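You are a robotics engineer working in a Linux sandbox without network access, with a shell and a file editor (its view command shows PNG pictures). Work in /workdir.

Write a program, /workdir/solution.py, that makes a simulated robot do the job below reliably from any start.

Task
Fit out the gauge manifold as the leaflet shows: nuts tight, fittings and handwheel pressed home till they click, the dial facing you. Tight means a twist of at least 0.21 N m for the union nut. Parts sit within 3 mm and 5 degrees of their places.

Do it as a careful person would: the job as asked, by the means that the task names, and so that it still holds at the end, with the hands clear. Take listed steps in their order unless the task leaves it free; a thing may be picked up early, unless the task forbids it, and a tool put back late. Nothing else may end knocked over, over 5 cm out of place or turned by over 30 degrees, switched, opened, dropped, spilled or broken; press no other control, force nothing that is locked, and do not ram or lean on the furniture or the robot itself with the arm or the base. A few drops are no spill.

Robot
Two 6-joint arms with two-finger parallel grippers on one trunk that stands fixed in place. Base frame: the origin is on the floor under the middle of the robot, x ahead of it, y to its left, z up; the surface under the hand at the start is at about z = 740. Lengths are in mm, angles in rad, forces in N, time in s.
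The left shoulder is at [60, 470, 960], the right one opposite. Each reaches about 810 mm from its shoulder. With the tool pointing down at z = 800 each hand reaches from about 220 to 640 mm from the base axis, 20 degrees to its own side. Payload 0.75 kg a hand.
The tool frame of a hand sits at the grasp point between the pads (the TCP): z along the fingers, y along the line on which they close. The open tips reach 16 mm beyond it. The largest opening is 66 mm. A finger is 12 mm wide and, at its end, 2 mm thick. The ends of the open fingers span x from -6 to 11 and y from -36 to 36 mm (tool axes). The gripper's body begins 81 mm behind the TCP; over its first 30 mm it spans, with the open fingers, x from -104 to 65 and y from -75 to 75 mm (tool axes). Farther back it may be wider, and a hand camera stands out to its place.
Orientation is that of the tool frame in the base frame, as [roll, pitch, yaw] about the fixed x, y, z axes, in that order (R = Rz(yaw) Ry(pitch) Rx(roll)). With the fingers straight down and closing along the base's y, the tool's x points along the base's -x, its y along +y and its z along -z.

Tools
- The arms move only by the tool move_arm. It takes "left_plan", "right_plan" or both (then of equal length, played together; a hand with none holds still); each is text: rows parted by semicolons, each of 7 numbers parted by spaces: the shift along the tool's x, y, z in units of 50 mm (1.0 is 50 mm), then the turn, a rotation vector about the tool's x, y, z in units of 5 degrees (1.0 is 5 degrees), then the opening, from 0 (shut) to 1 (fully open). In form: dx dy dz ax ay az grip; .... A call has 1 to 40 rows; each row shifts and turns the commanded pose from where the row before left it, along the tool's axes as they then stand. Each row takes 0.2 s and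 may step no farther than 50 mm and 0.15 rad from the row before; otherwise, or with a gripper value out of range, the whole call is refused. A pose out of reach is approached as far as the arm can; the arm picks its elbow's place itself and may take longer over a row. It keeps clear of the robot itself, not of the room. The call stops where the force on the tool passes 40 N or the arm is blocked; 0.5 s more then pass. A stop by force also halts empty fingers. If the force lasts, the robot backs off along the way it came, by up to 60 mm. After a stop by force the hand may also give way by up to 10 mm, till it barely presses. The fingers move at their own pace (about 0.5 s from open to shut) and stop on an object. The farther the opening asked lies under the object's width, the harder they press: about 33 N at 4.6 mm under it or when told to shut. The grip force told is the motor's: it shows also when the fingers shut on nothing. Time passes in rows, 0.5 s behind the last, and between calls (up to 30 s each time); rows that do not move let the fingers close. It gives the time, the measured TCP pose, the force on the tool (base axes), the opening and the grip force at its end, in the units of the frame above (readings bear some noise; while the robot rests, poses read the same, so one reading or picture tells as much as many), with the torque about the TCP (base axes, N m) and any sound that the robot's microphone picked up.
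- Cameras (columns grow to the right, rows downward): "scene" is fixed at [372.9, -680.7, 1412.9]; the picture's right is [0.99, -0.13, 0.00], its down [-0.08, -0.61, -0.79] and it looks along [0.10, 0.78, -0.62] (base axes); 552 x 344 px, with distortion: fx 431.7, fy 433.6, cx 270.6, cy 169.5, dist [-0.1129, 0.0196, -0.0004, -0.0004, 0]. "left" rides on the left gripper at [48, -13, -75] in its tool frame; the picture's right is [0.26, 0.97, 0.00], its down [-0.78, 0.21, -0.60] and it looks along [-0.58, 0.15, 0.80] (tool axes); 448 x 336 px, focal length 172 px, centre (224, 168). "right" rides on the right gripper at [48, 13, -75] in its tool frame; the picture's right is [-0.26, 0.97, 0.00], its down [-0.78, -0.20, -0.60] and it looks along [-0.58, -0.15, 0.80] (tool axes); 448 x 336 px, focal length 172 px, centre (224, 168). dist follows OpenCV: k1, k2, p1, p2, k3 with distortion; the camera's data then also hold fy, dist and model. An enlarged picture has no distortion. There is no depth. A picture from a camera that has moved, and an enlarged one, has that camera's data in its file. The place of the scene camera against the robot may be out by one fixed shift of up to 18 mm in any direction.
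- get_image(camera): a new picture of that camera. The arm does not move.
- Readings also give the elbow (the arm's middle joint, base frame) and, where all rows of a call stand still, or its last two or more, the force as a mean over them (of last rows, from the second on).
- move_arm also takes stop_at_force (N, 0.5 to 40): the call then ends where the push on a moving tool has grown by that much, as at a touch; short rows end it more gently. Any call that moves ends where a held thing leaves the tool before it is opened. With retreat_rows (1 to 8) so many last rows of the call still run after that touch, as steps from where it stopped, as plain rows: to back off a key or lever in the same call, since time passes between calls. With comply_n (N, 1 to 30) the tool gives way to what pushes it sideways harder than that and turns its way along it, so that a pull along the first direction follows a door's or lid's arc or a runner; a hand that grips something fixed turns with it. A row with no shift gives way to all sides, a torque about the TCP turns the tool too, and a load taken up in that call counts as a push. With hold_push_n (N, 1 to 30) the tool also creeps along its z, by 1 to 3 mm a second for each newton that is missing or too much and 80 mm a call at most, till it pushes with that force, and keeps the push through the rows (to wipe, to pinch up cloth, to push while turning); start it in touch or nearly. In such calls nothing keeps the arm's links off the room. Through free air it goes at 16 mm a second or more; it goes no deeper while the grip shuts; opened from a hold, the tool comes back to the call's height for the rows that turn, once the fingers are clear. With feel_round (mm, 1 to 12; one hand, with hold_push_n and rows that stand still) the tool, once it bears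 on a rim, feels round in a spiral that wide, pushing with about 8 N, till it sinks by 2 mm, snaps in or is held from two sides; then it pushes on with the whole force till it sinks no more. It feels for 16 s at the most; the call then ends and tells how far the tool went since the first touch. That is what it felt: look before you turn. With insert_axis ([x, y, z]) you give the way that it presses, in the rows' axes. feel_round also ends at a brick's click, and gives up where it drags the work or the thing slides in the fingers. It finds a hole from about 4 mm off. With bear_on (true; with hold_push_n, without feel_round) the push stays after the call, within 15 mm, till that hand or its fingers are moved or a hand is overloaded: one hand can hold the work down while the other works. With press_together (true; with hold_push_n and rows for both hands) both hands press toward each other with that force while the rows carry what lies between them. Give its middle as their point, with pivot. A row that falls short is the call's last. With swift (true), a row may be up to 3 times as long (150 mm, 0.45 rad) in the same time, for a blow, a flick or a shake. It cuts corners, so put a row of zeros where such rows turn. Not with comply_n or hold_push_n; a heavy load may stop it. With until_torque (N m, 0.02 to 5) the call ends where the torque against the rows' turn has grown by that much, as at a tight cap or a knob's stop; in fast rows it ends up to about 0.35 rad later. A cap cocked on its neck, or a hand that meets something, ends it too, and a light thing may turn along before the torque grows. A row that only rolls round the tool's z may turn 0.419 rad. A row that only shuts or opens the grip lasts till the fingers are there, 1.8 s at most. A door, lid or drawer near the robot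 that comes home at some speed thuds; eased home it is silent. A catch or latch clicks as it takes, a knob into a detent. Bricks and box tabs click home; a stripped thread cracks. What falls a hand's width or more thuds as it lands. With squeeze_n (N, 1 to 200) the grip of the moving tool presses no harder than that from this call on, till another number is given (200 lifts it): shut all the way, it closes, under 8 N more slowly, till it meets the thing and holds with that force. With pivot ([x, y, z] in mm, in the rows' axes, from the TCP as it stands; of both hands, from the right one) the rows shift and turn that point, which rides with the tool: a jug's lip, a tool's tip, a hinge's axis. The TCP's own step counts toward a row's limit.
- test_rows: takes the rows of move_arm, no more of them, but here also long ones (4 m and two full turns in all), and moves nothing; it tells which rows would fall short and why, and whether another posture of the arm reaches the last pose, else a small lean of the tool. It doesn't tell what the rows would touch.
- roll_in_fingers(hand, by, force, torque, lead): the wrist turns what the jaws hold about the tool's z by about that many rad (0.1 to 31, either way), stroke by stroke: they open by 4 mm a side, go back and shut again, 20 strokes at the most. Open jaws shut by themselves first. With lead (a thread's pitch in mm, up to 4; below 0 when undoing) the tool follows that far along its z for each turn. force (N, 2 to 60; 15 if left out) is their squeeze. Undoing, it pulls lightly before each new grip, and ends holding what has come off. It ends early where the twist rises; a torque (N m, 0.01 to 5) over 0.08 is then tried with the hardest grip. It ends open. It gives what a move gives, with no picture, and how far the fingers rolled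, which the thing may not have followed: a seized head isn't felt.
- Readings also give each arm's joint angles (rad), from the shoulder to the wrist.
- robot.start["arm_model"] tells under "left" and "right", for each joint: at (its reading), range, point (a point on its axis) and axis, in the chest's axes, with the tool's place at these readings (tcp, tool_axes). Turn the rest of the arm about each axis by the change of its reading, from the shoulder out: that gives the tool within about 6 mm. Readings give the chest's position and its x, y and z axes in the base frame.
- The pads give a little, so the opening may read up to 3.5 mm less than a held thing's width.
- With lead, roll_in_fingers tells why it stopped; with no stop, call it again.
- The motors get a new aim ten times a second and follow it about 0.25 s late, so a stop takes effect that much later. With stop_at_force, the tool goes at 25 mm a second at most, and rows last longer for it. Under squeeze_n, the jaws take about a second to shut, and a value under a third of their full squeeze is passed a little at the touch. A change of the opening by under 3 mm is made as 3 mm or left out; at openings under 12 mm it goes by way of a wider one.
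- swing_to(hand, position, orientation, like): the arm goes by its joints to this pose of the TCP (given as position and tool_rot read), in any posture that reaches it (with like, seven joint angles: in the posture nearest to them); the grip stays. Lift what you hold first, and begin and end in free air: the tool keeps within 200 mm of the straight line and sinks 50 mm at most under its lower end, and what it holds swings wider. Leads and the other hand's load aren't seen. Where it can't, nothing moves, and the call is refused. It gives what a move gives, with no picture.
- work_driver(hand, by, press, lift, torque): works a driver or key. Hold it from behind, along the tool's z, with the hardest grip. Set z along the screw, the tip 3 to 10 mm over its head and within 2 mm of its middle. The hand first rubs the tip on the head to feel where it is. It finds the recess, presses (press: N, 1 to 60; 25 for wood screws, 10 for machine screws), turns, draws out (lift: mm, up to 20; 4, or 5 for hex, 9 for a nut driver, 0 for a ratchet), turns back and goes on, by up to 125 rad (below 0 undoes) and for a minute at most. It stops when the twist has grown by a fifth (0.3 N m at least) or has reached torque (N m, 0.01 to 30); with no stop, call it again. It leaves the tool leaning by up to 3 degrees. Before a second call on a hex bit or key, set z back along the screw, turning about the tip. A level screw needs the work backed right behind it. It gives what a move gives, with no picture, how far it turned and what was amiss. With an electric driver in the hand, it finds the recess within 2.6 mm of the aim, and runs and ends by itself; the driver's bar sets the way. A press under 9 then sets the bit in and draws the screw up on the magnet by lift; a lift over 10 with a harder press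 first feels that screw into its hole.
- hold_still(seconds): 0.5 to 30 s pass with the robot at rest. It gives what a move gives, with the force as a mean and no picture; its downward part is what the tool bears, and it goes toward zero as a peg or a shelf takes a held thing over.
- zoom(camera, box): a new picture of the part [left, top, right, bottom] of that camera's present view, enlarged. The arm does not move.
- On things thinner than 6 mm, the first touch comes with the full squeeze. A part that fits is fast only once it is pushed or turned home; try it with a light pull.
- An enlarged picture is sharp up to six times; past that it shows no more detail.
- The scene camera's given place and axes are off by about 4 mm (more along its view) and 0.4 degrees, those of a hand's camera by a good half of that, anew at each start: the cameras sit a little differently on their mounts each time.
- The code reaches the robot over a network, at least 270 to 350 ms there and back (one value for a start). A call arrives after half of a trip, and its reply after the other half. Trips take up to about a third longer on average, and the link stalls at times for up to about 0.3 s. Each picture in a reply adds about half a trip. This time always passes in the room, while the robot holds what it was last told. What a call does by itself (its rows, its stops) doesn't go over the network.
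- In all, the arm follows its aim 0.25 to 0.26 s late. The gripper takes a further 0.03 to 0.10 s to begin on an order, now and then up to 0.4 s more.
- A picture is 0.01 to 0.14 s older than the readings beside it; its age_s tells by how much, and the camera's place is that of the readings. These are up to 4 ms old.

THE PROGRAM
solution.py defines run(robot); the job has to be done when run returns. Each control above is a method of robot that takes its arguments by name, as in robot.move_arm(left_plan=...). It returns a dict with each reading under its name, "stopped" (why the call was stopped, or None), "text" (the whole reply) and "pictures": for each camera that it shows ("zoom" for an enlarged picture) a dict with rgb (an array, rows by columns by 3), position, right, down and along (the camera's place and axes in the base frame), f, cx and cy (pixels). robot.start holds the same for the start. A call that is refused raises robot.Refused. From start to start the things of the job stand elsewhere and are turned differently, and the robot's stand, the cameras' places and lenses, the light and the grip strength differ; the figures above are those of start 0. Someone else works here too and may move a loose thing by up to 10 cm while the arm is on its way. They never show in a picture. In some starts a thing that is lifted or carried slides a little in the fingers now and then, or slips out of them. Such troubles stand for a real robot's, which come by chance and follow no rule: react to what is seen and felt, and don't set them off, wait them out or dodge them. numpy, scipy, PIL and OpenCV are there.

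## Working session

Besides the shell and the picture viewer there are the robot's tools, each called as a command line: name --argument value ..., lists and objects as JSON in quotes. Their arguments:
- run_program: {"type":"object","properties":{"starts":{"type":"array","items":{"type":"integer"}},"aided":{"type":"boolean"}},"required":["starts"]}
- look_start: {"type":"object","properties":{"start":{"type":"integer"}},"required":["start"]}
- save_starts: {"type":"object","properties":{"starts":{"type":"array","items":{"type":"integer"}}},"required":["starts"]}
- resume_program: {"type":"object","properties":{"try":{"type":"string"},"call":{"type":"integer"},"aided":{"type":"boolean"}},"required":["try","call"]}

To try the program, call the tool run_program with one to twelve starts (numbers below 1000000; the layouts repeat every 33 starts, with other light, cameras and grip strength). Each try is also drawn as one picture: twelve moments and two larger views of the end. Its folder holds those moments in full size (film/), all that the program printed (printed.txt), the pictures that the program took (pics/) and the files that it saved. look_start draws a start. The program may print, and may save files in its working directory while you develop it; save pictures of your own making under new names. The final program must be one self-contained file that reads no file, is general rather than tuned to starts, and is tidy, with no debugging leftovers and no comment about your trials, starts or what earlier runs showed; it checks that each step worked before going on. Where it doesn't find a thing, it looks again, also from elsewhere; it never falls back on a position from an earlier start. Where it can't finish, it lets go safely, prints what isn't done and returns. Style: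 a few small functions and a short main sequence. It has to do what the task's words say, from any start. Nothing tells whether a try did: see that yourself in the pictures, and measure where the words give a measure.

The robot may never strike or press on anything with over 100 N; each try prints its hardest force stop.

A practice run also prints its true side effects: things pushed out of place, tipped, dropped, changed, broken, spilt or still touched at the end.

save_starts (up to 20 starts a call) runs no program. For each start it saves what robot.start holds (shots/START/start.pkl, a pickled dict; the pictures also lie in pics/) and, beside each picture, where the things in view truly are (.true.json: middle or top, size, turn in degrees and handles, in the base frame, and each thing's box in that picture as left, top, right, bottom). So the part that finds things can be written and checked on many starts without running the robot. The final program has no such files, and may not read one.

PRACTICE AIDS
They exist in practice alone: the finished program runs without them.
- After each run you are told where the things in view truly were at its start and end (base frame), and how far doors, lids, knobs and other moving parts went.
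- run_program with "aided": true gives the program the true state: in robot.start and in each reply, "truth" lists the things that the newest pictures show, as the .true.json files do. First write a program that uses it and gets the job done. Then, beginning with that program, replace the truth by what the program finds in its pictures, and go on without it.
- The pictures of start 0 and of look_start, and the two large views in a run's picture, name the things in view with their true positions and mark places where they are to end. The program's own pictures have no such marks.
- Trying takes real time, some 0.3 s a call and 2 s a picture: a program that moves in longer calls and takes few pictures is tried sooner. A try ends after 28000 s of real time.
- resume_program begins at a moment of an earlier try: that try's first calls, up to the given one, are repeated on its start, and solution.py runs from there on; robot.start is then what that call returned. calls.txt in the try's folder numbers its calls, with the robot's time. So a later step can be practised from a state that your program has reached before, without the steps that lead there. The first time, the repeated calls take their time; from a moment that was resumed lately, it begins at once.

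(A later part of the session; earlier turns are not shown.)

```bash
cd /workdir/dev; cat src/25_parts.py src/30_arm.py
```

```text
# ---------------------------------------------------------------- seeing the parts

# Each part as a body of revolution: heights over its foot and radii, outside and in its bore.
STEM = [(0.5, 5.8), (39.8, 5.8)]
PROFILES = {
    "ferrule": ([(0, 7.05), (0.8, 8.05), (11, 8.05), (12, 7.05)], [(0, 7.05), (1, 6.05), (11, 6.05), (12, 7.05)]),
    "nut": ([(0, 15.1), (1, 16), (17.7, 15.9), (18.5, 15.4)],
            [(0, 13.2), (1, 12.3), (14.4, 12.3), (14.4, 7.5), (15.4, 6.6), (17.3, 6.6), (18.5, 7.5)]),
    "handwheel": ([(0.3, 7.6), (14.5, 7.6), (14.5, 15.8), (23, 15.8), (24, 15.05)], []),
    "hose": (STEM + [(39.8, 8.85), (52, 8.85), (55.3, 6.85), (63.4, 5.1), (63.4, 6.85), (71.4, 5.1), (71.4, 6.85),
                     (78.2, 4.7)], [(0.5, 3.7), (78.2, 3.7)]),
    "vent": (STEM + [(39.8, 10.9), (56.3, 10.9), (56.3, 12.45), (69.4, 12.35)], []),
    "sensor": (STEM + [(39.8, 14), (49.4, 14), (49.4, 14.95), (84.8, 14.95), (87.9, 13), (87.9, 5.9), (95.8, 5.9)], []),
    "dial": (STEM, []),
}
DIAL_FACE = vec(-10.7, 0, 71.3)
FURTHER_BODIES = {
    "dial": [(Pose(DIAL_FACE, rot_y(np.pi / 2)), [(0, 22.5), (2, 24.6), (21, 24.6)], [])],
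    "handwheel": [(upright(lobe), [(15.5, 5.5), (22.5, 5.5)], []) for lobe in ring(0, 12.3, 6)],
}

# The colour of each part's widest slice, as logarithms of red over green and of green over blue.
TINTS = {"ferrule": (0, 0.05), "nut": (0.25, 0.6), "hose": (0.25, 0.6), "vent": (0.75, 0.05), "sensor": (-0.25, -0.4),
         "handwheel": (-0.5, 0.35)}

# Tilts of its axis in which each part can rest on the bench.
RESTS = {"ferrule": (0, 90), "nut": (0, 90, 180), "handwheel": (0, 60, 90, 180), "hose": (90,), "vent": (85,),
         "sensor": (90,), "dial": (90, -90)}


def resting(kind, tilt, heading, place):
    """The pose of a part that rests on the bench with its middle over a place."""
    R = rot_z(np.radians(heading)) @ rot_y(np.radians(tilt))
    return Pose(vec(*(place - R @ middle_of(kind))[:2], -(hull_points(kind) @ R[2]).min()), R)


def body_edges(profile, bore, eye):
    """Rings and outlines of a body of revolution, with the eye in its frame."""
    edges = [circle((0, 0, z), r, True, int(14 + 2 * r)) for z, r in dict.fromkeys(profile + bore)]
    for (z0, r0), (z1, r1) in zip(profile, profile[1:]):
        if z1 - z0 > 5:
            level = (r0 + (r1 - r0) * (eye[2] - z0) / (z1 - z0)) / (np.hypot(*eye[:2]) + 1e-6)
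            for side in (-1, 1) * int(abs(level) < 1):
                out = rot_z(np.arctan2(eye[1], eye[0]) + side * np.arccos(level))[:, 0]
                edges.append(line(r0 * out + z0 * UP, r1 * out + z1 * UP, out, int((z1 - z0) / 2.5)))
    return np.concatenate(edges)


def part_edges(kind, eye):
    """The edges of a part that an eye at this place in its frame can see."""
    edges, bodies = [], [(upright([0, 0, 0]), *PROFILES[kind])] + FURTHER_BODIES.get(kind, [])
    for frame, profile, bore in bodies:
        local = body_edges(profile, bore, frame.inv() @ eye) @ frame.R.T
        local[:, 0] += frame.p
        edges.append(local)
    edges = np.concatenate(edges)
    rays = edges[:, :1] + np.geomspace(0.4, 80, 40)[:, None] * unit(eye - edges[:, :1])
    for frame, profile, bore in bodies:
        x, y, z = np.moveaxis(frame.inv() @ rays, -1, 0)
        outer, inner = (np.interp(z, *np.transpose(wall), 0, 0) if wall else -1 for wall in (profile, bore))
        free = ~((inner + 0.05 < np.hypot(x, y)) & (np.hypot(x, y) < outer - 0.05)).any(1)
        edges, rays = edges[free], rays[free]
    return edges


def gradient_tensor(colour, blur, mask=1.0):
    """Local power of the colour's gradient, and its part in one direction as a complex number of twice that angle."""
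    gradient = (cv2.Sobel(colour, cv2.CV_32F, 1, 0) + 1j * cv2.Sobel(colour, cv2.CV_32F, 0, 1)) / 8
    doubled, power = mask * (gradient ** 2).sum(2), mask * (np.abs(gradient) ** 2).sum(2)
    real, imaginary, power = cv2.split(cv2.GaussianBlur(np.dstack([doubled.real, doubled.imag, power]), (0, 0), blur))
    return power, real + 1j * imaginary


def spread_in(frame, pose, shift, degrees):
    """The spread of a pose that rides on a frame which may shift along, and turn about, its own axes."""
    lever = np.kron(np.eye(2), frame.R)
    lever[:3, 3:] = np.cross(frame.R.T, pose.p - frame.p).T
    return lever @ spread_of(shift, degrees) @ lever.T


DRAWS = np.random.default_rng(0).normal(size=(2000, 6)) * np.linspace(0, 1, 2000)[:, None] ** 0.25 * 1.4


def best_draws(pic, field, edges, pose, guess, within, count):
    """Scores and poses of the best few, no two alike, of many poses that move the edges by about so many mm."""
    prior, stiffness = guess[0], np.linalg.inv(guess[1])
    scale = pic.f / np.linalg.norm(pose.p - pic.pose.p)
    centre, normal = project_edges(pic, edges, pic.pose.inv() @ pose)
    J = np.array([((pic.project(pose.nudged(d) @ edges[:, 0]) - centre) * normal).sum(1) / d.sum() for d in PROBES])
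    steps = DRAWS @ np.linalg.cholesky(np.linalg.inv(stiffness + J @ J.T / (len(edges) + 1) / (within * scale) ** 2)).T
    uv = pic.project(Pose(pose.p + steps[:, :3], turn(steps[:, 3:]) @ pose.R) @ edges[:, 0])
    u, v = np.moveaxis(np.round(uv).clip(0, pic.size - 1).astype(int), -1, 0)
    off = steps + pose.minus(prior)
    score = ((field[v, u] * (normal @ [1, -1j]) ** 2).real * pic.shows(uv)).sum(1) - 0.6 * (off @ stiffness * off).sum(1)
    for _ in range(count):
        best = score.argmax()
        yield score[best], pose.nudged(steps[best]), guess
        score[np.abs(uv - uv[best]).max((1, 2), initial=0) < min(within, 2) * scale] = -np.inf


def locate_part(pic, kind, guesses, solids=None):
    """Fit a part's pose to the picture, searching ever more finely round each guess (a pose and its spread)."""
    def model(pose):
        edges = part_edges(kind, pose.inv() @ pic.pose.p)
        if solids is not None:
            edges = edges[~hidden(pic.pose.p, pose @ edges[:, 0], solids)]
        return [(pic.colour, edges)]

    scale = pic.f / np.linalg.norm(guesses[0][0].p - pic.pose.p)
    tracks = [(0, guess[0], guess) for guess in guesses]
    for blur, within, branches, kept in ((1.1, np.inf, 4, 10), (0.45, 0.8, 3, 6), (0.2, 0.35, 1, 3)):
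        power, directed = gradient_tensor(pic.colour, max(1.0, blur * scale))
        field = directed / (power + 0.012 ** 2 / blur)
        tracks = [draw for _, pose, guess in tracks
                  for draw in best_draws(pic, field, model(pose)[0][1], pose, guess, within, branches)]
        tracks = sorted(tracks, key=lambda track: -track[0])[:kept]
    return max((align(pic, model, *guess, 0.5 * scale, pose) for _, pose, guess in tracks), key=lambda fit: fit.merit)


def spin_doubt(kind, for_dial=0.1):
    """By how many degrees to vary a part's turn about its own axis, which shows only in some kinds."""
    return {"handwheel": 20, "dial": for_dial}.get(kind, 0.1)


def rest_guesses(kind, tilt, spot):
    """Guesses of a part's pose in one of its rests, with some bit of it seen at a spot."""
    if tilt % 180 == 0:
        size = SHAPES[kind][-1][-1]
        return [(resting(kind, tilt, 0, spot), spread_of([0.6 * size, 0.6 * size, 1], [0.5, 0.5, spin_doubt(kind)]))]
    shift = [0.6 * middle_of(kind)[2] + 4, 8, 4]
    poses = [(resting(kind, tilt, heading, spot), upright(spot, np.radians(heading))) for heading in range(0, 360, 20)]
    return [(pose, spread_in(frame, pose, shift, [1, 4, 7])) for pose, frame in poses]


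def strange_spots(pic, solids):
    """Pixels where the picture shows something on the plain bench that is not known, the clearest first."""
    known = pic.covered.copy()
    for x, y, z0, z1, half_x, half_y, radius in solids:
        corners = lattice([x - half_x, x + half_x], [y - half_y, y + half_y], [z0, z1 + 1])
        pic.paint(known, (corners[:, None] + ring(0, radius + 1.5, 12)).reshape(-1, 3), 4)
    power, directed = gradient_tensor(pic.colour, 3, known == 0)
    cornered = np.sqrt(np.maximum(power - np.abs(directed), 0))
    v, u = np.nonzero((cornered == cv2.dilate(cornered, np.ones((11, 11)))) & (cornered > 0.018))
    return np.c_[u, v][np.argsort(-cornered[v, u])]


def in_view(pic, camera, points, solids):
    """Which points a picture like this one would show well from another pose of the camera."""
    local = camera.inv() @ points
    seen = pic.shows(pic.pixels(local)) & (np.linalg.norm(local, axis=1) < 420) & (local[:, 2] > 100)
    seen[seen] = ~hidden(camera.p, points[seen], solids)
    return seen


def convincing(kind, fit):
    """Whether enough edges were found; an empty port is much like a ferrule, and an upturned nut like a standing one."""
    part = Part(kind, fit.pose)
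    least = {"ferrule": 0.75 if part.foot[2] > 20 else 0.68, "nut": 0.72 if part.standing else 0.62}.get(kind, 0.61)
    return fit.found >= 35 and fit.share > least


def looks_right(pic, part):
    """Whether the picture's colour where a part was fitted goes with its kind and the side it has up."""
    def colour_within(points):
        patch = np.zeros_like(pic.covered)
        pic.paint(patch, part.pose @ points, 1)
        return np.median(pic.colour[patch > pic.covered], 0) if (patch > pic.covered).any() else np.zeros(3)

    if part.kind == "dial":
        face_up = part.pose.R[2, 0] < 0
        face = DIAL_FACE + ring(0 if face_up else 21, 16, 8) @ rot_y(np.pi / 2).T
        return (colour_within(face)[0] > np.median(pic.colour[..., 0]) - 0.3) == face_up
    z0, z1, _, _, radius = max(SHAPES[part.kind], key=lambda piece: piece[-1])
    tint = colour_within(np.vstack([ring(z0, radius, 10), ring(z1, radius, 10)]))[1:]
    return np.linalg.norm(tint - TINTS[part.kind]) < 0.33


# ---------------------------------------------------------------- the arms

READING_NOISE = spread_of(0.35, 0.08)
ENCODER_STEP = 2 * np.pi / 4096
JOINT_PLAY = np.radians([0.1, 1.15, 0.25, 0.1, 0.1, 0.17])
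JOINT_STIFFNESS = 1000 * vec(43, 265, 227, 10.4, 37, 10.4)
JOINT_SAG = np.radians([0.0, 1.55, 0.3, 0.0, 0.15, 0.0])
PAD = vec(PAD_X, 0, 11)


def by_joints(start, end):
    count = int(np.abs((end - start) / [0.05, 0.05, 0.08, 0.1, 0.1, 0.12]).max()) + 1
    return list(np.linspace(start, end, count + 1)[1:])


class Arm:
    """One arm with its calibration, its camera and what is known of its joints' friction.

    The calibration holds the shoulder's place (3), the joints' zero errors (6)
    and the error of the camera's mount (6).
    """

    def __init__(self, robot, name):
        self.robot, self.name = robot, name
        self.side, self.clicks, self.jolted = 1 if name == "left" else -1, 0, True
        self.take(robot.start)
        self.aim, self.unloaded, self.opening = self.q, self.q, FULL_OPENING
        self.sag, self.sense = JOINT_SAG, np.zeros(6)
        self.mount = self.read.inv() @ Picture(robot.start["pictures"][name]).pose
        self.mount_spread = spread_of(2.5, 0.3)
        self.place_in(upright([0, 0, 0]))
        self.held = self.grasp = None
        self.shunned = []

    def take(self, reply):
        self.reply = reply
        self.read = Pose(vec(*reply[self.name + "_position"]),
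                         Rotation.from_euler("xyz", reply[self.name + "_tool_rot"]).as_matrix())
        coarse = np.delete(reply[self.name + "_joint angles"], 2) * [-self.side, 1, 1, -self.side, 1, -self.side]
        tool = forward(coarse)
        J = jacobian(coarse, tool.p)
        miss = self.read.shifted(-SHOULDERS[self.name]).minus(tool)
        self.q = coarse + ENCODER_STEP ** 2 / 12 * J.T @ np.linalg.solve(
            ENCODER_STEP ** 2 / 12 * J @ J.T + spread_of(0.25, 0.05), miss)
        self.width = reply[self.name + "_grip_width"]
        self.clicks += "snap" in reply.get("text", "")
        self.jolted |= bool(reply.get("stopped")) or np.linalg.norm(reply[self.name + "_wrist_force"]) > 34
        return reply

    # Calibration.

    def place_in(self, manifold):
        """Begin the calibration anew from a rough pose of the manifold in the base frame."""
        self.manifold, self.sightings = manifold, []
        self.first = np.r_[manifold.inv() @ SHOULDERS[self.name], -rotvec(manifold.R)[2], np.zeros(11)]
        self.calibration = self.first.copy()
        self.first_spread = np.diag(np.r_[18, 18, 5, np.radians([2.5, 1, 1, 3, 2, 3]), np.zeros(6)] ** 2)
        self.first_spread[9:, 9:] = self.mount_spread
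        self.spread = self.first_spread

    @property
    def shoulder(self):
        return self.calibration[:3]

    @property
    def eye(self):
        """The camera's pose in the tool frame."""
        return self.mount.nudged(self.calibration[9:])

    def tool_at(self, q):
        return forward(q + self.calibration[3:9]).shifted(self.shoulder)

    @property
    def pose(self):
        return self.tool_at(self.q)

    def joints_for(self, pose):
        return inverse(pose.shifted(-self.shoulder)) - self.calibration[3:9]

    def camera_at(self, q):
        """The camera's pose and its derivative by the calibration."""
        tool = self.tool_at(q)
        camera = tool @ self.eye
        joints = jacobian(q + self.calibration[3:9], camera.p - self.shoulder)
        return camera, np.hstack([np.eye(6)[:, :3], joints, np.kron(np.eye(2), tool.R)])

    def learn(self, fit):
        """Add a sighting of the manifold and solve the calibration again."""
        weight = np.linalg.solve(np.eye(6) + fit.information @ READING_NOISE, fit.information)
        self.sightings.append((self.q, fit.pose, weight))
        stiffness = np.linalg.inv(self.first_spread)
        for _ in range(3 if len(self.sightings) < 6 else 1):
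            normal, pull = stiffness.copy(), stiffness @ (self.first - self.calibration)
            for q, seen, weight in self.sightings:
                camera, J = self.camera_at(q)
                miss = seen.minus(camera)
                trust = 1.0 if len(self.sightings) < 6 else 1 / (1 + miss @ weight @ miss / 30)
                normal += trust * J.T @ weight @ J
                pull += trust * J.T @ weight @ miss
            self.spread = np.linalg.inv(normal)
            self.calibration = self.calibration + self.spread @ pull

    def measure_mount(self):
        """Find the camera's place on the hand from the open fingertips in its picture."""
        reply = self.robot.zoom(camera=self.name, box=[144, 92, 304, 212])
        pic = Picture(reply["pictures"]["zoom"], self.mount)
        edges, tool = finger_edges(self.width), upright([0, 0, 0])
        dark = np.minimum(pic.rgb.mean(2), 70) / 130
        rough = align(pic, lambda _: [(dark, edges)], self.mount, self.mount_spread, 30, thing=tool)
        fit = align(pic, lambda _: [(pic.grey, edges)], self.mount, self.mount_spread, 5, rough.pose, tool)
        if fit.share < 0.75:
            return False
        self.mount = fit.pose
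        self.mount_spread = np.linalg.inv(fit.information + np.linalg.inv(self.mount_spread)) + spread_of(0.15, 0.02)
        return True

    # Pictures.

    def picture(self, around=None, radius=0.0):
        """The whole view, or an enlarged one of a ball of that radius round a place."""
        camera = self.pose @ self.eye
        if around is None:
            data = self.robot.get_image(camera=self.name)["pictures"][self.name]
        else:
            view = self.robot.start["pictures"][self.name]
            local, size = camera.inv() @ around, vec(*view["rgb"].shape[1::-1])
            half = size / size[1] * np.clip(view["f"] * radius / local[2], size[1] / 12, size[1] / 2.1)
            middle = np.clip(vec(view["cx"], view["cy"]) + view["f"] * local[:2] / local[2], half, size - half)
            box = [int(v) for v in np.r_[middle - half, middle + half]]
            data = self.robot.zoom(camera=self.name, box=box)["pictures"]["zoom"]
        pic = Picture(data, camera)
        for side in (-1, 1):
            corners = self.pose @ finger_corners(self.width, side)
            pic.paint(pic.covered, corners[:2].reshape(-1, 3), 7)
            pic.paint(pic.covered, corners[1:].reshape(-1, 3), 7)
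        return pic

    def sight(self, pic, solids):
        """Correct the picture's pose and the calibration by the manifold, if that is in view."""
        _, J = self.camera_at(self.q)
        fit = locate_camera(pic, solids, J @ self.spread @ J.T + READING_NOISE)
        if fit:
            self.learn(fit)
            pic.pose = fit.pose
        return fit

    def look_in_hand(self):
        """Measure how the held part sits between the fingers; tell whether it was made out."""
        kind, pad = self.held.kind, self.pose @ upright(PAD)
        pic = self.picture(self.pose @ self.grasp @ middle_of(kind), middle_of(kind)[2] + 17)
        far_turns = np.radians(lattice([-15, 0, 15], np.arange(-45, 46, 15), [0]))
        for slide, pivot, cant, turns in ((1.5, 2.5, 1.2, [0 * UP]), (7, 9, 4, [0 * UP]), (4, 6, 6, far_turns)):
            poses = [pad @ Pose(np.zeros(3), turn(by)) @ self.grasp.shifted(-PAD) for by in turns]
            guesses = [(pose, spread_in(pad, pose, [slide, 0.5 + cant / 4, slide], [cant, pivot, cant / 2 + 0.6])
                        + spread_in(pose, pose, 0.01, [0.01, 0.01, spin_doubt(kind)])) for pose in poses]
            fit = locate_part(pic, kind, guesses)
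            if fit.found >= 25 and fit.share > (0.7 if slide < 2 else 0.63):
                self.grasp = self.pose.inv() @ fit.pose
                return True
        return False

    # Motion.

    def rows_through(self, aims):
        """Rows that lead the commanded pose through these joint angles."""
        rows = []
        for aim in aims:
            start, end = forward(self.aim), forward(aim)
            step = end.minus(start)
            count = int(max(np.linalg.norm(step[:3]) / 48, np.linalg.norm(step[3:]) / 0.145)) + 1
            for k in range(count):
                R = start.nudged(step * k / count).R
                rows.append(np.r_[R.T @ step[:3] / 50, np.degrees(R.T @ step[3:]) / 5] / count)
            self.aim = aim
        return rows

    def play_rows(self, rows, **options):
        for at in range(0, len(rows), 40):
            plan = "; ".join(" ".join(f"{v:.5f}" for v in (*row, self.opening / FULL_OPENING))
                             for row in rows[at:at + 40])
            reply = self.take(self.robot.move_arm(**{self.name + "_plan": plan}, **options))
            if reply["stopped"] or "out of reach" in reply["text"]:
                self.aim = self.unloaded = self.q
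                if options and "torque" in (reply["stopped"] or ""):
                    break
                raise Upset(reply["stopped"] or "a pose was out of reach")
        return self.reply

    def drive(self, path, push=None, **options):
        """Lead the joints along a path, aiming beyond it by their friction and sag.

        With `push`, the tool is in touch with something and presses down with that force.
        """
        aims, last, moved = [], self.q, False
        for q in path:
            moves = np.abs(q - last) > np.radians(0.015)
            sense = np.where(moves, np.sign(q - last), self.sense * 0.3)
            self.unloaded = np.where(moves, q - self.sag, self.unloaded - self.sense * JOINT_PLAY) + sense * JOINT_PLAY
            aims.append(self.unloaded - (push or 0) * jacobian(q, forward(q).p)[2] / JOINT_STIFFNESS)
            self.sense, last, moved = sense, q, moves
        reply = self.play_rows(self.rows_through(aims) + [np.zeros(6)], **options)
        if push is None and not reply["stopped"]:
            self.sag = (self.sag + 0.5 * moved * (self.q - last)).clip(JOINT_SAG - 0.04, JOINT_SAG + 0.04)
        if self.held and not self.holding:
            raise Upset(f"the {self.held.kind} slipped out")
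        return reply

    def step_to(self, goal, point, level):
        """Joint angles that bring a point of the tool to its place in the goal pose, or just over it if `level`.

        The waist and the wrist's pitch make the fine corrections, as they have the least friction.
        """
        goal = goal.shifted(UP * (self.pose @ point - goal @ point) * level)
        miss = goal @ point - self.pose @ point
        J = jacobian(self.q + self.calibration[3:9], self.pose @ point - self.shoulder)[:3]
        step = self.joints_for(goal) - self.q
        step *= np.abs(step) > np.radians([np.inf, np.inf, 1.2, 0.5, np.inf, 0.7])
        fine = [0, 4] if level and not step[2] else [0, 4, 1]
        step[fine] = np.linalg.solve(J[:len(fine), fine], (miss - J @ step)[:len(fine)])
        return self.q + step

    def settle(self, goal, point, tolerance):
        """Bring a point of the tool exactly over its place in the goal pose; tell how far off it is."""
        for _ in range(10):
            miss = goal @ point - self.pose @ point
            if np.hypot(*miss[:2]) < tolerance and miss[2] > -1.2:
                break
            self.drive([self.step_to(goal, point, level=miss[2] > -1.2)])
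        return goal @ point - self.pose @ point

    def press(self, goal, point, force, sink=1.0):
        """Push a point of the tool a step down (or pull it up) the line over its place in the goal pose.

        Tells its height over that place.
        """
        height = (self.pose @ point - goal @ point)[2]
        self.drive([self.step_to(goal.shifted(UP * (height - sink)), point, level=False)], push=force)
        return (self.pose @ point - goal @ point)[2]

    def lower(self, goal, point, tolerance, way=UP):
        """Come down to a pose in stages, keeping a point of the tool on the line that leads there."""
        if (depth := (goal @ point - self.pose @ point) @ way) > 0:
            self.go(self.pose.shifted(way * (depth + 6)), step=5)
        for _ in range(6):
            if (height := (self.pose @ point - goal @ point) @ way) > 6:
                self.settle(goal.shifted(way * height), point, 2.5)
                self.go(goal.shifted(way * max(3, height - 14)), step=5)
        return self.settle(goal, point, tolerance)

    def ease(self):
        """Stop pushing."""
        self.drive([self.q], push=0)

    @property
    def holding(self):
        return self.width > 6 and self.opening == 0

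    @property
    def twist(self):
        """The torque with which the wrist turns a thing clockwise about the vertical."""
        return vec(*self.reply[self.name + "_ft_torque"]) @ self.read.R[:, 2] / self.read.R[2, 2]

    def straight(self, goal, step=30.0, start=None):
        """Joint angles along the straight line to a pose."""
        start = start or self.pose
        way = goal.minus(start)
        count = int(max(np.linalg.norm(way[:3]) / step, np.linalg.norm(way[3:]) / 0.11)) + 1
        return [self.joints_for(start.nudged(way * k / count)) for k in range(1, count + 1)]

    def go(self, goal, step=30.0):
        self.drive(self.straight(goal, step))

    def swing(self, goal):
        """Go by the joints, in free air."""
        self.drive(by_joints(self.q, self.joints_for(goal)))

    def reset_aim(self):
        """Command the present pose outright: rows are relative, and a jolt may change the commanded pose unannounced."""
        self.sag, self.sense, self.jolted = JOINT_SAG, np.zeros(6), False
        aim = self.q - self.sag
        tool = forward(aim).shifted(SHOULDERS[self.name])
        with suppress(self.robot.Refused):
            self.take(self.robot.swing_to(hand=self.name, position=tool.p.tolist(),
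                                          orientation=Rotation.from_matrix(tool.R).as_euler("xyz").tolist(),
                                          like=list(self.reply[self.name + "_joint angles"])))
            self.aim = self.unloaded = self.q if self.reply["stopped"] else aim

    def grip(self, opening):
        self.opening = min(opening, FULL_OPENING)
        self.play_rows([np.zeros(6)] * 2)

    def stretch(self, pose):
        """Distance from the shoulder to the wrist."""
        return np.linalg.norm(pose.p - HAND * pose.R[..., 2] - self.shoulder, axis=-1)

    def within_reach(self, pose, limit=595.0):
        """The pose, drawn in toward the shoulder if it lies too far out."""
        w = pose.p - HAND * pose.R[:, 2] - self.shoulder
        excess = np.hypot(*w[:2]) - np.sqrt(limit ** 2 - w[2] ** 2)
        return pose.shifted(-max(excess, 0) * unit(w * [1, 1, 0]))

    def heading_to(self, place):
        return np.degrees(np.arctan2(*(place - self.shoulder)[1::-1]))
```

```bash
cd /workdir/dev; cat src/40_cell.py; cat src/60_main.py
```

```text
# ---------------------------------------------------------------- the cell

COUNTS = {"ferrule": 4, "nut": 4, "handwheel": 1, **dict.fromkeys(SLOTS, 1)}
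AREA = vec(-215, -420), vec(236, 245)


def undistorted(data):
    lens = np.array([[data["f"], 0, data["cx"]], [0, data.get("fy", data["f"]), data["cy"]], [0, 0, 1]])
    square = lens * [[1], [0], [1]] + [[0, 0, 0], [0, data["f"], data["cy"]], [0, 0, 0]]
    return dict(data, rgb=cv2.undistort(data["rgb"], lens, vec(*data.get("dist", [0] * 5)), None, square))


def on_bench(place):
    return (AREA[0] < place[:2]).all() and (place[:2] < AREA[1]).all()


def in_slot(kind):
    return upright([RACK_X, SLOTS[kind], 4.0])


class Cell:
    """Both arms and all that is known of the things on the bench."""

    def __init__(self, robot):
        self.robot = robot
        self.arms = [Arm(robot, "left"), Arm(robot, "right")]
        self.parts = [Part(kind, in_slot(kind)) for kind in SLOTS]
        self.lost = []
        self.active = None

    def solids(self, *but):
        held = [arm.held for arm in self.arms]
        return fixture_solids() + [s for part in self.parts if part not in (*but, *held) for s in part.solids()]

    def obstacles(self, *but):
        """All solids, with the bench and the leaflet that leans behind the rack."""
        edge = max([215] + [part.foot[0] + 38 for part in self.parts if part.standing])
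        leaflet = [solid(edge + 100 + 0.45 * z, -60, z, 280, 100, 400) for z in range(0, 280, 25)]
        return np.array(self.solids(*but) + leaflet + [solid(0, 0, -100, 0, 1000, 1000)])

    def spare(self, kind):
        return [part for part in self.parts if part.kind == kind and not part.fitted]

    def occupant(self, place):
        """The loose part that is on or over a place on the manifold, if any."""
        return next((part for part in self.parts if not part.fitted and part.middle[2] > 40
                     and np.hypot(*(part.middle - place)[:2]) < 22), None)

    def missing(self):
        return [kind for kind, count in COUNTS.items() if sum(part.kind == kind for part in self.parts) < count]

    def lose(self, part):
        self.parts.remove(part)
        self.lost.append(part)

    # Getting about.

    @staticmethod
    def parked(arm):
        waist = arm.calibration[3]
        return Pose(arm.shoulder + rot_z(waist) @ vec(200, -70 * arm.side, 20), attitude(np.degrees(waist), 0))

    def travel(self, arm, goal, opening=None):
        """Take an arm to a pose, with the other one out of its way, setting its fingers before it comes down."""
        if self.active not in (None, arm):
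            self.travel(self.active, self.parked(self.active))
        self.active = arm
        if arm.jolted:
            arm.reset_aim()
        over, down = route(arm, goal, self.obstacles(), opening)
        if opening not in (None, arm.opening):
            arm.drive(over)
            arm.grip(opening)
            over = []
        arm.drive(over + down)

    def views_of(self, arm, target, ways, ahead=0.3):
        """High tool poses, by yaw, tilt and distance, that have room and show the target clear of the fingers."""
        for yaw, tilt, distance in ways:
            R = attitude(arm.heading_to(target) + yaw * arm.side, tilt)
            view = Pose(target - R @ (distance * arm.eye.R @ unit(vec(0, -ahead, 1)) + arm.eye.p), R)
            view = arm.within_reach(view.shifted(UP * max(0, 160 - view.p[2])), 575)
            if np.isfinite(strain(arm, view)) and room_for(arm, row_of([view]), FULL_OPENING, self.obstacles()) > 6:
                yield view

    # Finding the manifold.

    def overviews(self):
        """Pictures in the base frame: the scene camera's, then each hand's from several sides."""
        yield Picture(undistorted(self.robot.start["pictures"]["scene"]))
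        yield Picture(undistorted(self.robot.get_image(camera="scene")["pictures"]["scene"]))
        for arm in self.arms:
            for yaw, tilt in ((-35, 0), (-60, 0), (-45, -20), (-10, 0), (0, 0)):
                arm.swing(Pose(self.parked(arm).p, attitude(yaw * arm.side, tilt)))
                yield arm.picture()

    def find_manifold(self):
        for arm in self.arms:
            arm.measure_mount()
            arm.place_in(upright([0, 0, 0]))
            arm.swing(self.parked(arm))
        manifold = next(filter(None, map(guess_manifold, self.overviews())), None)
        if not manifold:
            raise Failed("the manifold was not found")
        for arm in self.arms:
            arm.place_in(manifold)

    def calibrate(self, arm):
        """Let an arm learn where it stands from views of the manifold."""
        ways = (0, 5, 300), (-35, 15, 260), (0, 35, 250), (35, 15, 240), (15, -5, 220)
        for view in (view for y in (10, -15, -40) for view in self.views_of(arm, vec(20, y * arm.side, 30), ways)):
            with suppress(Upset):
                self.travel(arm, view)
            if not arm.sightings and (better := guess_manifold(arm.picture(), 0)) and np.linalg.norm(better.p) < 150:
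                arm.place_in(arm.manifold @ better)
            arm.sight(arm.picture(), self.solids())
            if len(arm.sightings) == len(ways):
                return
        raise Failed(f"the {arm.name} arm could not make out the manifold")

    # Finding the parts.

    def identify(self, arm, spot):
        """Look closely at a spot on the bench, and take note of the part that is there."""
        fallen = {part.kind for part in self.lost}
        pic, finds = arm.picture(spot, 85 if fallen & set(SLOTS) else 42), []
        for kind in COUNTS:
            for tilt in RESTS[kind] if kind in fallen else [0] * (kind not in SLOTS):
                fit = locate_part(pic, kind, rest_guesses(kind, tilt, spot), self.solids())
                part = Part(kind, fit.pose)
                if (fit.found >= 45 and convincing(kind, fit) and looks_right(pic, part) and on_bench(part.middle)
                        and clearance(part.pose @ hull_points(kind), fixture_solids()) > -3):
                    finds.append((fit.merit, part))
        if finds:
            self.note(max(finds, key=lambda find: find[0])[1])

    def note(self, part):
        self.parts = [known for known in self.parts if known.fitted or known.kind != part.kind
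                      or np.linalg.norm(known.middle - part.middle) > 13] + [part]
        self.lost = [gone for gone in self.lost if gone.kind in self.missing()]

    def scan(self, arm):
        """Take note of the parts in an arm's view that were not known."""
        pic, tried = arm.picture(), []
        arm.sight(pic, self.solids())
        for part in self.lost:
            for pose in [part.pose] + [in_slot(kind) for kind in SLOTS if kind == part.kind]:
                if part in self.lost and pic.shows(pic.project(pose.p)) and self.look_at(arm, back := Part(part.kind, pose)):
                    self.note(back)
        for uv in strange_spots(pic, self.solids()):
            spot = pic.on_level(uv, 10)
            known = [s for part in self.parts for s in part.solids()] + tried
            if (self.missing() and on_bench(spot) and np.linalg.norm(spot - pic.pose.p) < 450
                    and distances(spot, known).min() > 9):
                tried.append(solid(*spot[:2], 0, 20))
                self.identify(arm, spot)
        return pic

    def search(self):
        """Look over the bench, always where least has been seen, until no part is missing."""
        pic, solids = self.scan(self.active), self.solids()
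        spots = lattice(*(np.arange(low, high, 18) for low, high in zip(*AREA)), [8])
        spots = spots[distances(spots, solids).min(1) > 6]
        last = self.lost[-1].foot if self.lost else vec(0, 0, 0)
        promise = np.exp(-np.linalg.norm(spots - last, axis=1) / (70 if self.lost else 250))
        views = [(arm, view) for arm in self.arms
                 for target in lattice([-120, 20, 170], arm.side * vec(160, 20, -110) - 30, [0])
                 for view in self.views_of(arm, target, [(-30, 0, 290), (30, 0, 290), (0, 25, 290)], 0.45)]
        seen = np.array([in_view(pic, view @ arm.eye, spots, solids) for arm, view in views])
        for _ in range(20):
            if not self.missing():
                return
            best = np.argmax(seen @ promise * [2 if arm is self.active else 1 for arm, _ in views])
            promise[seen[best]] *= 0.1
            seen[best] = False
            arm, view = views[best]
            with suppress(Upset):
                self.travel(arm, view, FULL_OPENING)
                self.scan(arm)

    def inspect(self, arm, part):
        """Measure a part from where the arm is or else from where it shows best; tell whether it is there."""
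        pic, points, solids = arm.picture(), part.pose @ hull_points(part.kind), self.solids(part)
        arm.sight(pic, self.solids())
        if self.look_at(arm, part):
            return True
        views = self.views_of(arm, part.middle, product((0, -40, 40, -80, 80), (0, 20, 40), [240]))
        if view := max(views, key=lambda view: in_view(pic, view @ arm.eye, points, solids).mean(), default=None):
            self.travel(arm, view, FULL_OPENING)
            arm.sight(arm.picture(), self.solids())
        return self.look_at(arm, part)

    def look_at(self, arm, part):
        """Measure a part that should be at about its known pose; tell whether it is there."""
        frame = part.pose @ upright(UP * 10)
        if part.standing and part.foot[2] > 2.5:
            spread = spread_in(frame, part.pose, [1, 1, 2], [2.5, 2.5, spin_doubt(part.kind, 5)])
        elif abs(part.pose.R[2, 2]) > 0.97:
            spread = spread_in(frame, part.pose, [4, 4, 1], [0.7, 0.7, spin_doubt(part.kind)])
        else:
            spread = spread_in(upright(part.middle), part.pose, [5, 5, 2], [3, 3, 7])
        pic = arm.picture(part.middle, middle_of(part.kind)[2] + 20)
        fit = locate_part(pic, part.kind, [(part.pose, spread)], self.solids(part))
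        if convincing(part.kind, fit):
            part.pose = fit.pose
            return True
        return False


# ---------------------------------------------------------------- the job

STEPS = ([(kind, port) for kind in ("ferrule", "nut") for port in PORTS]
         + [(kind, None) for kind in ("hose", "vent", "dial", "sensor", "handwheel")])


def persist(cell, attempt, what, tries=14):
    """Repeat an attempt until it succeeds, recovering from upsets."""
    for _ in range(tries):
        try:
            if result := attempt():
                return result
        except Upset:
            recover(cell)
    raise Failed(f"{what} did not succeed")


def advance(cell, kind, seat):
    """Do the next carry toward filling a seat; give the part once it sits there."""
    if cell.lost or not cell.spare(kind):
        cell.search()
    if not cell.spare(kind):
        raise Failed(f"no {kind} was found")
    carry = plan_rescue(cell, kind, seat) or plan_next(cell, kind, seat)
    carry.arm.shunned += [carry.pick, carry.place]
    if carry_out(cell, carry):
        carry.arm.shunned.clear()
        if carry.seat is seat:
            carry.part.pose, carry.part.fitted = upright(seat.pose.p), True
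            return carry.part


def do_step(cell, kind, port):
    seat = seat_for(kind, port)
    part = persist(cell, lambda: advance(cell, kind, seat), f"fitting the {kind}")
    if kind == "nut":
        persist(cell, lambda: screw(cell, part), "tightening a nut", 3)


def withdraw(cell):
    """Let go of whatever is held and take the hands clear."""
    if cell.active:
        with suppress(Failed, cell.robot.Refused):
            persist(cell, lambda: cell.active.held and recover(cell) or True, "letting go", 2)
        with suppress(Failed, cell.robot.Refused):
            persist(cell, lambda: cell.travel(cell.active, cell.parked(cell.active)) or True, "parking", 3)


def run(robot):
    cell, steps = Cell(robot), list(STEPS)
    try:
        cell.find_manifold()
        for arm in cell.arms:
            cell.calibrate(arm)
        cell.search()
        while steps:
            do_step(cell, *steps[0])
            steps.pop(0)
    except (Failed, robot.Refused) as reason:
        print(f"Stopped: {reason}. Not done:", ", ".join(f"{kind} ({port} port)" if port else kind for kind, port in steps))
    withdraw(cell)
```

```bash
cd /workdir/dev; cat src/45_plan.py
```

```text
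# ---------------------------------------------------------------- planning

# Where each part is gripped: its width and the middle of that band; then heights for the fingertips with their costs.
GRIPS = {"ferrule": (16, 6, {6.5: 0, 8: 50}), "nut": (32, 9.2, {4: 0, 8: 6, 11: 12, 13: 18, 14.5: 60}),
         "handwheel": (32, 17.5, {8: 0, 12: 6, 16: 12, 19: 50}), "hose": (18, 46, {39: 0, 43: 6}),
         "vent": (25, 63, {54: 0, 60: 6}), "sensor": (30, 64, {53: 0, 62: 6, 74: 12}), "dial": (49, 71.3, {})}
CANTS = {0: 0, 8: 30, -8: 30, 14: 90, -14: 90}
FINGER_GAP, FINGER_EDGE = 4.5, vec(8, 0, TIP_Z)
COSTLY, FIRM_PUSH = 200.0, 28.0
STAND = solid(-320, 0, 0, 842, 500, 1000)


def opening_for(kind):
    return GRIPS[kind][0] + 2 * FINGER_GAP


def side_hold(tilt, height, ahead=0.0):
    """The tool's pose in the frame of a round part, with its fingertips down to a height."""
    R, lean = attitude(0, tilt), np.sin(np.radians(tilt))
    return Pose(vec(ahead + 3.4 * lean, 0, height + 4.85 * abs(lean)) - R @ vec(PAD_X, 0, TIP_Z), R)


def centred_hold(R, height, depth):
    """The tool's pose with its fingertips so deep beyond a point on the part's axis."""
    return Pose(UP * height - R @ vec(PAD_X, 0, TIP_Z - depth), R)


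def rim_hold(yaw, tilt):
    """The tool's pose in the dial's frame, with the pads on the rim of its case."""
    x, y, z = attitude(yaw, tilt).T
    across = unit(np.cross(z, [1, 0, 0]))
    across *= np.copysign(1, across @ y)
    return centred_hold(np.column_stack([np.cross(across, z), across, z]), GRIPS["dial"][1], 9)


@cache
def holds(kind, cant):
    """All ways to hold a kind of part with the hand so canted: their costs, and the tool's poses in its frame."""
    width, middle, heights = GRIPS[kind]
    if kind == "dial":
        ways = [(0, rim_hold(yaw, tilt)) for tilt in range(-136, 137, 4) for yaw in range(-180, 180, 8)]
    else:
        ways = [(cost + 3 * abs(ahead), side_hold(tilt, height, ahead)) for height, cost in heights.items()
                for tilt in (*range(-66, 0, 6), *range(0, 70, 2)) for ahead in ((0, -3, 3) if tilt > 0 else (0,))]
        ways += [(3, centred_hold(attitude(0, tilt), middle, 3.5)) for tilt in range(72, 290, 6)]
    if kind in ("ferrule", "nut"):
        ways += [(40, centred_hold(turn(vec(a, 0, 0)), middle, 3.5)) for a in (-np.pi / 2, np.pi / 2)]
    higher_tip = vec(PAD_X, -np.sign(cant) * width / 2, TIP_Z)
    canted = Pose(higher_tip, turn(vec(np.radians(cant), 0, 0))) @ upright(-higher_tip)
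    return np.array([cost + CANTS[cant] for cost, _ in ways]), row_of([pose @ canted for _, pose in ways])


def row_of(poses):
    return Pose(np.array([pose.p for pose in poses]), np.array([pose.R for pose in poses]))


def spun(kind, frame, hold):
    """Tool poses (hold, spin) for a row of holds, at all spins about the part's axis that make no difference."""
    spins = np.radians([0] if kind == "dial" else np.arange(0, 360, 5))
    return frame @ Pose(np.zeros(3), rot_z(spins)) @ hold[:, None]


def way_out(pose):
    """The steepest way up along which open fingers slide off what lies between them."""
    closing = pose.R[..., 1]
    return unit(UP - closing * closing[..., 2:] + 1e-9)


def strain(arm, poses):
    """A cost for the arm's posture; infinite out of reach, near the joints' limits and with the tool too flat."""
    flat = Pose(poses.p.reshape(-1, 3), poses.R.reshape(-1, 3, 3))
    _, lean, _, twist, pitch, roll = np.abs(arm.joints_for(flat)).T
    stretch, tilt = arm.stretch(flat), np.degrees(np.arccos(np.clip(-flat.R[:, 2, 2], -1, 1)))
    leverage = 1 / np.sqrt(np.maximum(1 - (stretch / (UPPER_ARM + FOREARM)) ** 2, 1e-4))
    cost = 0.5 * tilt + 15 * np.abs(flat.R[:, 2, 1]) + 2 * twist + 2 * roll + 14 * np.maximum(0, leverage - 2.2)
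    cost += 3 * sum((np.linalg.norm(flat.p - pose.p, axis=1) < 12) & ((flat.R * pose.R).sum((1, 2)) > 2.96)
                    for pose in arm.shunned) ** 2
    possible = (stretch < 600) & (tilt < 69) & (lean < 1.17) & (abs(pitch - 1.15) < 0.9) & (twist < 1.5) & (roll < 2.8)
    return np.where(possible, cost, np.inf).reshape(poses.p.shape[:-1])


def room_for(arm, poses, width, solids):
    """For a row of tool poses, the clearance of the fingers, or of the rest of the arm beyond a margin."""
    fingers, body = hand_points(round(width), arm.side)
    joints = arm.joints_for(poses)
    forearm = arm.shoulder + np.linspace(*links(joints + arm.calibration[3:9])[0][2:4], 12, axis=1)
    hand, as_read = np.vstack([body, fingers[::6]]), forward(joints).shifted(SHOULDERS[arm.name])
    room = np.min([clearance(forearm, solids, 60) - 38, clearance(poses @ body, solids, 23) - 3,
                   clearance(as_read @ hand, [STAND]),
                   clearance(poses.shifted(SHOULDERS[arm.name] - arm.shoulder) @ hand, [STAND])], 0)
    if (free := room > -2).any():
        room[free] = np.minimum(room[free], clearance(poses[free] @ fingers, solids))
    return room


def best_spin(arm, kind, poses, costs, solids, limit):
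    """The cost and pose of the best of these tool poses that has room and costs less than the limit."""
    best, order = (limit, None), np.argsort(costs)
    for some in np.split(order, [2, 10]):
        some = some[costs[some] < best[0]]
        if len(some):
            room = room_for(arm, poses[some], opening_for(kind), solids)
            if room.max() > 0:
                raised = poses[some].shifted(25 * way_out(poses[some]))
                room = np.minimum(room, room_for(arm, raised, opening_for(kind), solids))
            total = np.where(room > 0, costs[some] + 2 * np.maximum(0, 4 - room) ** 2, np.inf)
            if total.min() < best[0]:
                best = total.min(), poses[some[total.argmin()]]
    return best


@dataclass
class Seat:
    """A place for a part: its pose there, how far over that it enters, and the most that it is pushed with."""
    pose: Pose
    entry: float = 0.0
    force: float = 2.0
    clicks: bool = False


@dataclass
class Carry:
    cost: float
    arm: Arm
    part: Part
    seat: Seat
    pick: Pose
    place: Pose


def cheapest(carries):
    return min(filter(None, carries), key=lambda carry: carry.cost, default=None)


def plan_canted(cell, part, seat, cant, limit, solids):
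    """The cheapest carry with the hand canted by so many degrees to one side."""
    base, hold = holds(part.kind, cant)
    base, hold, best = base[base < limit], hold[base < limit], None
    if not len(base):
        return None
    picks, places = spun(part.kind, part.pose, hold), spun(part.kind, seat.pose, hold)
    ways = [(arm, strain(arm, picks), strain(arm, places)) for arm in cell.arms]
    bounds = np.array([base + first.min(1) + second.min(1) for _, first, second in ways])
    for a, h in zip(*np.unravel_index(np.argsort(bounds, None), bounds.shape)):
        if bounds[a, h] >= limit:
            break
        arm, first, second = ways[a]
        taking, pick = best_spin(arm, part.kind, picks[h], first[h], solids, limit - base[h] - second[h].min())
        if pick:
            putting, place = best_spin(arm, part.kind, places[h], second[h], solids, limit - base[h] - taking)
            if place:
                best = Carry(base[h] + taking + putting, arm, part, seat, pick, place)
                limit = best.cost - 1
    return best


def plan_carry(cell, part, seat, limit=COSTLY, solids=None):
    """The cheapest way for one arm to take a part and put it on a seat, if any costs less than the limit."""
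    solids, best = cell.obstacles(part) if solids is None else solids, None
    for cant in [0] if part.kind in SLOTS or seat.entry else CANTS:
        best = plan_canted(cell, part, seat, cant, best.cost - 1 if best else limit, solids) or best
    return best


def free_spots(cell, part):
    """Clear places on the bench, well apart; first come those before the manifold that both arms reach well."""
    spots = lattice(np.arange(-150, 41, 10), np.arange(-280, 220, 10), [0])
    room = distances(spots + 5 * UP, cell.solids(part)).min(1) - middle_of(part.kind)[2]
    far = np.max([np.linalg.norm((spots - arm.shoulder)[:, :2], axis=1) for arm in cell.arms], 0)
    outlying = (spots[:, 0] > -80) | (abs(spots[:, 1] + 35) > 210)
    cost = np.where(room > 4, far.clip(540) - 8 * room.clip(None, 40) + 1000 * outlying, np.inf)
    found = []
    while not found or np.isfinite(cost.min()):
        found.append(spots[cost.argmin()])
        cost[np.linalg.norm(spots - found[-1], axis=1) < 70] = np.inf
    return found


def way_stations(cell, part, count=1):
    """For each of a part's rests, upright first, the seats where it can be put down to be taken anew."""
    spots = free_spots(cell, part)[:count]
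    for tilt in RESTS[part.kind]:
        yield [Seat(resting(part.kind, tilt, heading, spot))
               for spot in spots for heading in range(0, 360, 30 if tilt % 180 else 360)]


def plan_removal(cell, part, *gone):
    """The cheapest way to take a part and hold it over a free spot, as if some other parts were gone."""
    aloft = Seat(Pose(free_spots(cell, part)[0] + 60 * UP, part.pose.R))
    return plan_carry(cell, part, aloft, solids=cell.obstacles(part, *gone))


def plan_detour(cell, parts, seat, stations):
    """The cheapest first carry by way of one of the stations, with the onward carry's cost added."""
    best = None
    for station in stations:
        onward = plan_carry(cell, Part(parts[0].kind, station.pose), seat, best.cost if best else COSTLY,
                            cell.obstacles(*parts[:1 if len(parts) == 1 else 0]))
        for part in parts if onward else []:
            if carry := plan_carry(cell, part, station, min(COSTLY, best.cost - onward.cost) if best else COSTLY):
                carry.cost += onward.cost
                best = carry
    return best


def plan_rescue(cell, kind, seat):
    """A carry for a small part that would be harder to get at once this seat is filled."""
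    for part in cell.parts:
        if not part.fitted and part.kind not in SLOTS and np.hypot(*(part.foot - seat.pose.p)[:2]) < 150:
            station = next(way_stations(cell, part))[0]
            now = plan_carry(cell, part, station)
            later = np.vstack([cell.obstacles(part), Part(kind, seat.pose).solids()])
            if now and not plan_carry(cell, part, station, max(40, now.cost + 6), later):
                return part.kind == kind and plan_carry(cell, part, seat, now.cost + 25) or now
    return None


def plan_staging(cell, parts, seat):
    """A carry to a way station from which the seat can be reached, or else to one where the part is better off."""
    parts = [part for part in parts if plan_removal(cell, part)]
    rests = list(way_stations(cell, parts[0])) if parts else []
    for stations in rests:
        if carry := plan_detour(cell, parts, seat, stations):
            return carry
    for stations in rests if parts and parts[0].kind not in SLOTS else []:
        if carry := cheapest(plan_carry(cell, part, station) for part in parts for station in stations
                             if station.pose.R[2, 2] > part.pose.R[2, 2] + 0.2
                             or np.linalg.norm(station.pose @ middle_of(part.kind) - part.middle) > 40):
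            return carry
    return None


def plan_clearing(cell, part):
    """A carry that takes one of the fewest other parts away that keep the hands from this one."""
    near = [other for other in cell.parts
            if not other.fitted and other is not part and np.linalg.norm(other.middle - part.middle) < 190]
    for count in (1, 2, 3) if plan_removal(cell, part, *near) else ():
        ways = [(carry.cost + 30 * any(other.kind == "dial" for other in others), others)
                for others in combinations(near, count) if (carry := plan_removal(cell, part, *others))]
        for other in (other for _, others in sorted(ways, key=lambda way: way[0]) for other in others):
            if carry := plan_staging(cell, [other], seat_for(other.kind)):
                return carry
    return None


def plan_next(cell, kind, seat):
    """The next carry toward filling a seat: straight there, to a way station, or of a part that is in the way."""
    spare, direct, occupant = cell.spare(kind), None, cell.occupant(seat.pose.p)
    if occupant:
        seat = seat if occupant in spare else next(way_stations(cell, occupant))[0]
        spare = [occupant]
    for part in spare:
        direct = plan_carry(cell, part, seat, direct.cost if direct else COSTLY) or direct
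    if direct and (direct.cost < 50 or kind in SLOTS or occupant):
        return direct
    if direct:
        detour = plan_detour(cell, spare, seat, next(way_stations(cell, spare[0])))
        return detour if detour and detour.cost + 15 < direct.cost else direct
    carry = plan_staging(cell, spare, seat) or next(filter(None, (plan_clearing(cell, part) for part in spare)), None)
    if not carry:
        raise Failed(f"no arm can get at the {spare[0].kind}")
    return carry


def seat_for(kind, port=None):
    """A part's seat on the manifold."""
    if kind == "handwheel":
        return Seat(upright([0, VALVE_Y, 49.5]), 12.5, 20, clicks=True)
    if kind in PORTS:
        return Seat(upright([0, PORTS[kind], 38.0]), 28.2, 8 if kind == "dial" else 15, clicks=True)
    height, entry, force = {"ferrule": (50.7, 5.3, 24), "nut": (51.7, 5.3, 6)}[kind]
    return Seat(upright([0, PORTS[port or "dial"], height]), entry, force)


def plan_press(cell, part, seat):
    """The arm and pose that best have the edge of the shut fingertips on the top of a part on its seat."""
    top, best = Pose(2 * middle_of(part.kind), np.eye(3)), (COSTLY, None, None)
    touches = row_of([top @ Pose(FINGER_EDGE, attitude(0, tilt).T).inv() for tilt in range(6, 60, 3)])
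    poses = spun(None, seat.pose, touches)
    poses = Pose(poses.p.reshape(-1, 3), poses.R.reshape(-1, 3, 3))
    for arm in cell.arms:
        costs = strain(arm, poses)
        cost, pose = best_spin(arm, "ferrule", poses, costs, cell.obstacles(part), min(best[0], costs.min() + 15))
        best = (cost, arm, pose) if pose else best
    if not best[1]:
        raise Failed(f"no arm can press on the {part.kind}")
    return best[1:]


def plan_strokes(cell, nut):
    """The arm, its hold on the nut and the first and last turn of that hold that screw the nut best."""
    solids, best = cell.obstacles(nut), (-np.inf, None)
    for arm in cell.arms:
        spins = np.radians(arm.heading_to(nut.foot) + np.arange(-85, 86, 5))
        for tilt in range(0, 48, 4):
            hold, run = side_hold(tilt, 4, -PAD_X * np.cos(np.radians(tilt)) ** 8), []
            poses = Pose(nut.foot, rot_z(spins)) @ hold
            free = (strain(arm, poses) < 21 + 0.5 * tilt) & (room_for(arm, poses, opening_for("nut"), solids) > 2)
            for spin, usable in zip(spins, free):
                run = run + [spin] if usable else []
                merit = min(5 * len(run), 175) - 2.5 * tilt
                if len(run) > 6 and merit > best[0]:
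                    best = merit, (arm, hold, run[-1], run[0])
    if not best[1]:
        raise Failed("no arm can turn the nut")
    return best[1]


def path_room(arm, path, solids, width):
    """The least clearance along a path of joint angles."""
    poses = arm.tool_at(np.array(path))
    room = room_for(arm, poses, width, solids).min()
    return min(room, clearance(poses @ arm.grasp @ hull_points(arm.held.kind), solids).min()) if arm.held else room


def route(arm, goal, solids, opening):
    """Joint angles that lead up and across, and then down to the goal, as low as leaves good room."""
    start, best = arm.pose, (-1.0, None)
    width = max(arm.width, arm.opening)
    cramped = min(0, path_room(arm, [arm.q], solids, width))
    for height, slant in product(range(0, 290, 20), (0, 0.4)):
        over = [pose.shifted(max(height - pose.p[2], rise) * (UP - slant * unit((pose.p - arm.shoulder) * [1, 1, 0])))
                for pose, rise in ((start, 0), (goal, 10))]
        over = [arm.within_reach(pose, 601) for pose in over]
        across = by_joints(*map(arm.joints_for, over))
        up, down = arm.straight(over[0], 25), arm.straight(goal, 10, over[1])
        room = min(path_room(arm, up, solids, width) + 3 - cramped, 0.6 * (path_room(arm, across, solids, width) - 6),
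                   path_room(arm, across[-1:] + down, solids, opening or width) + 3) - 2 * slant
        if room > best[0] + 1:
            best = room, (up + across, down)
        if room > 7:
            break
    if not best[1]:
        raise Upset("there is no free way")
    return best[1]
```

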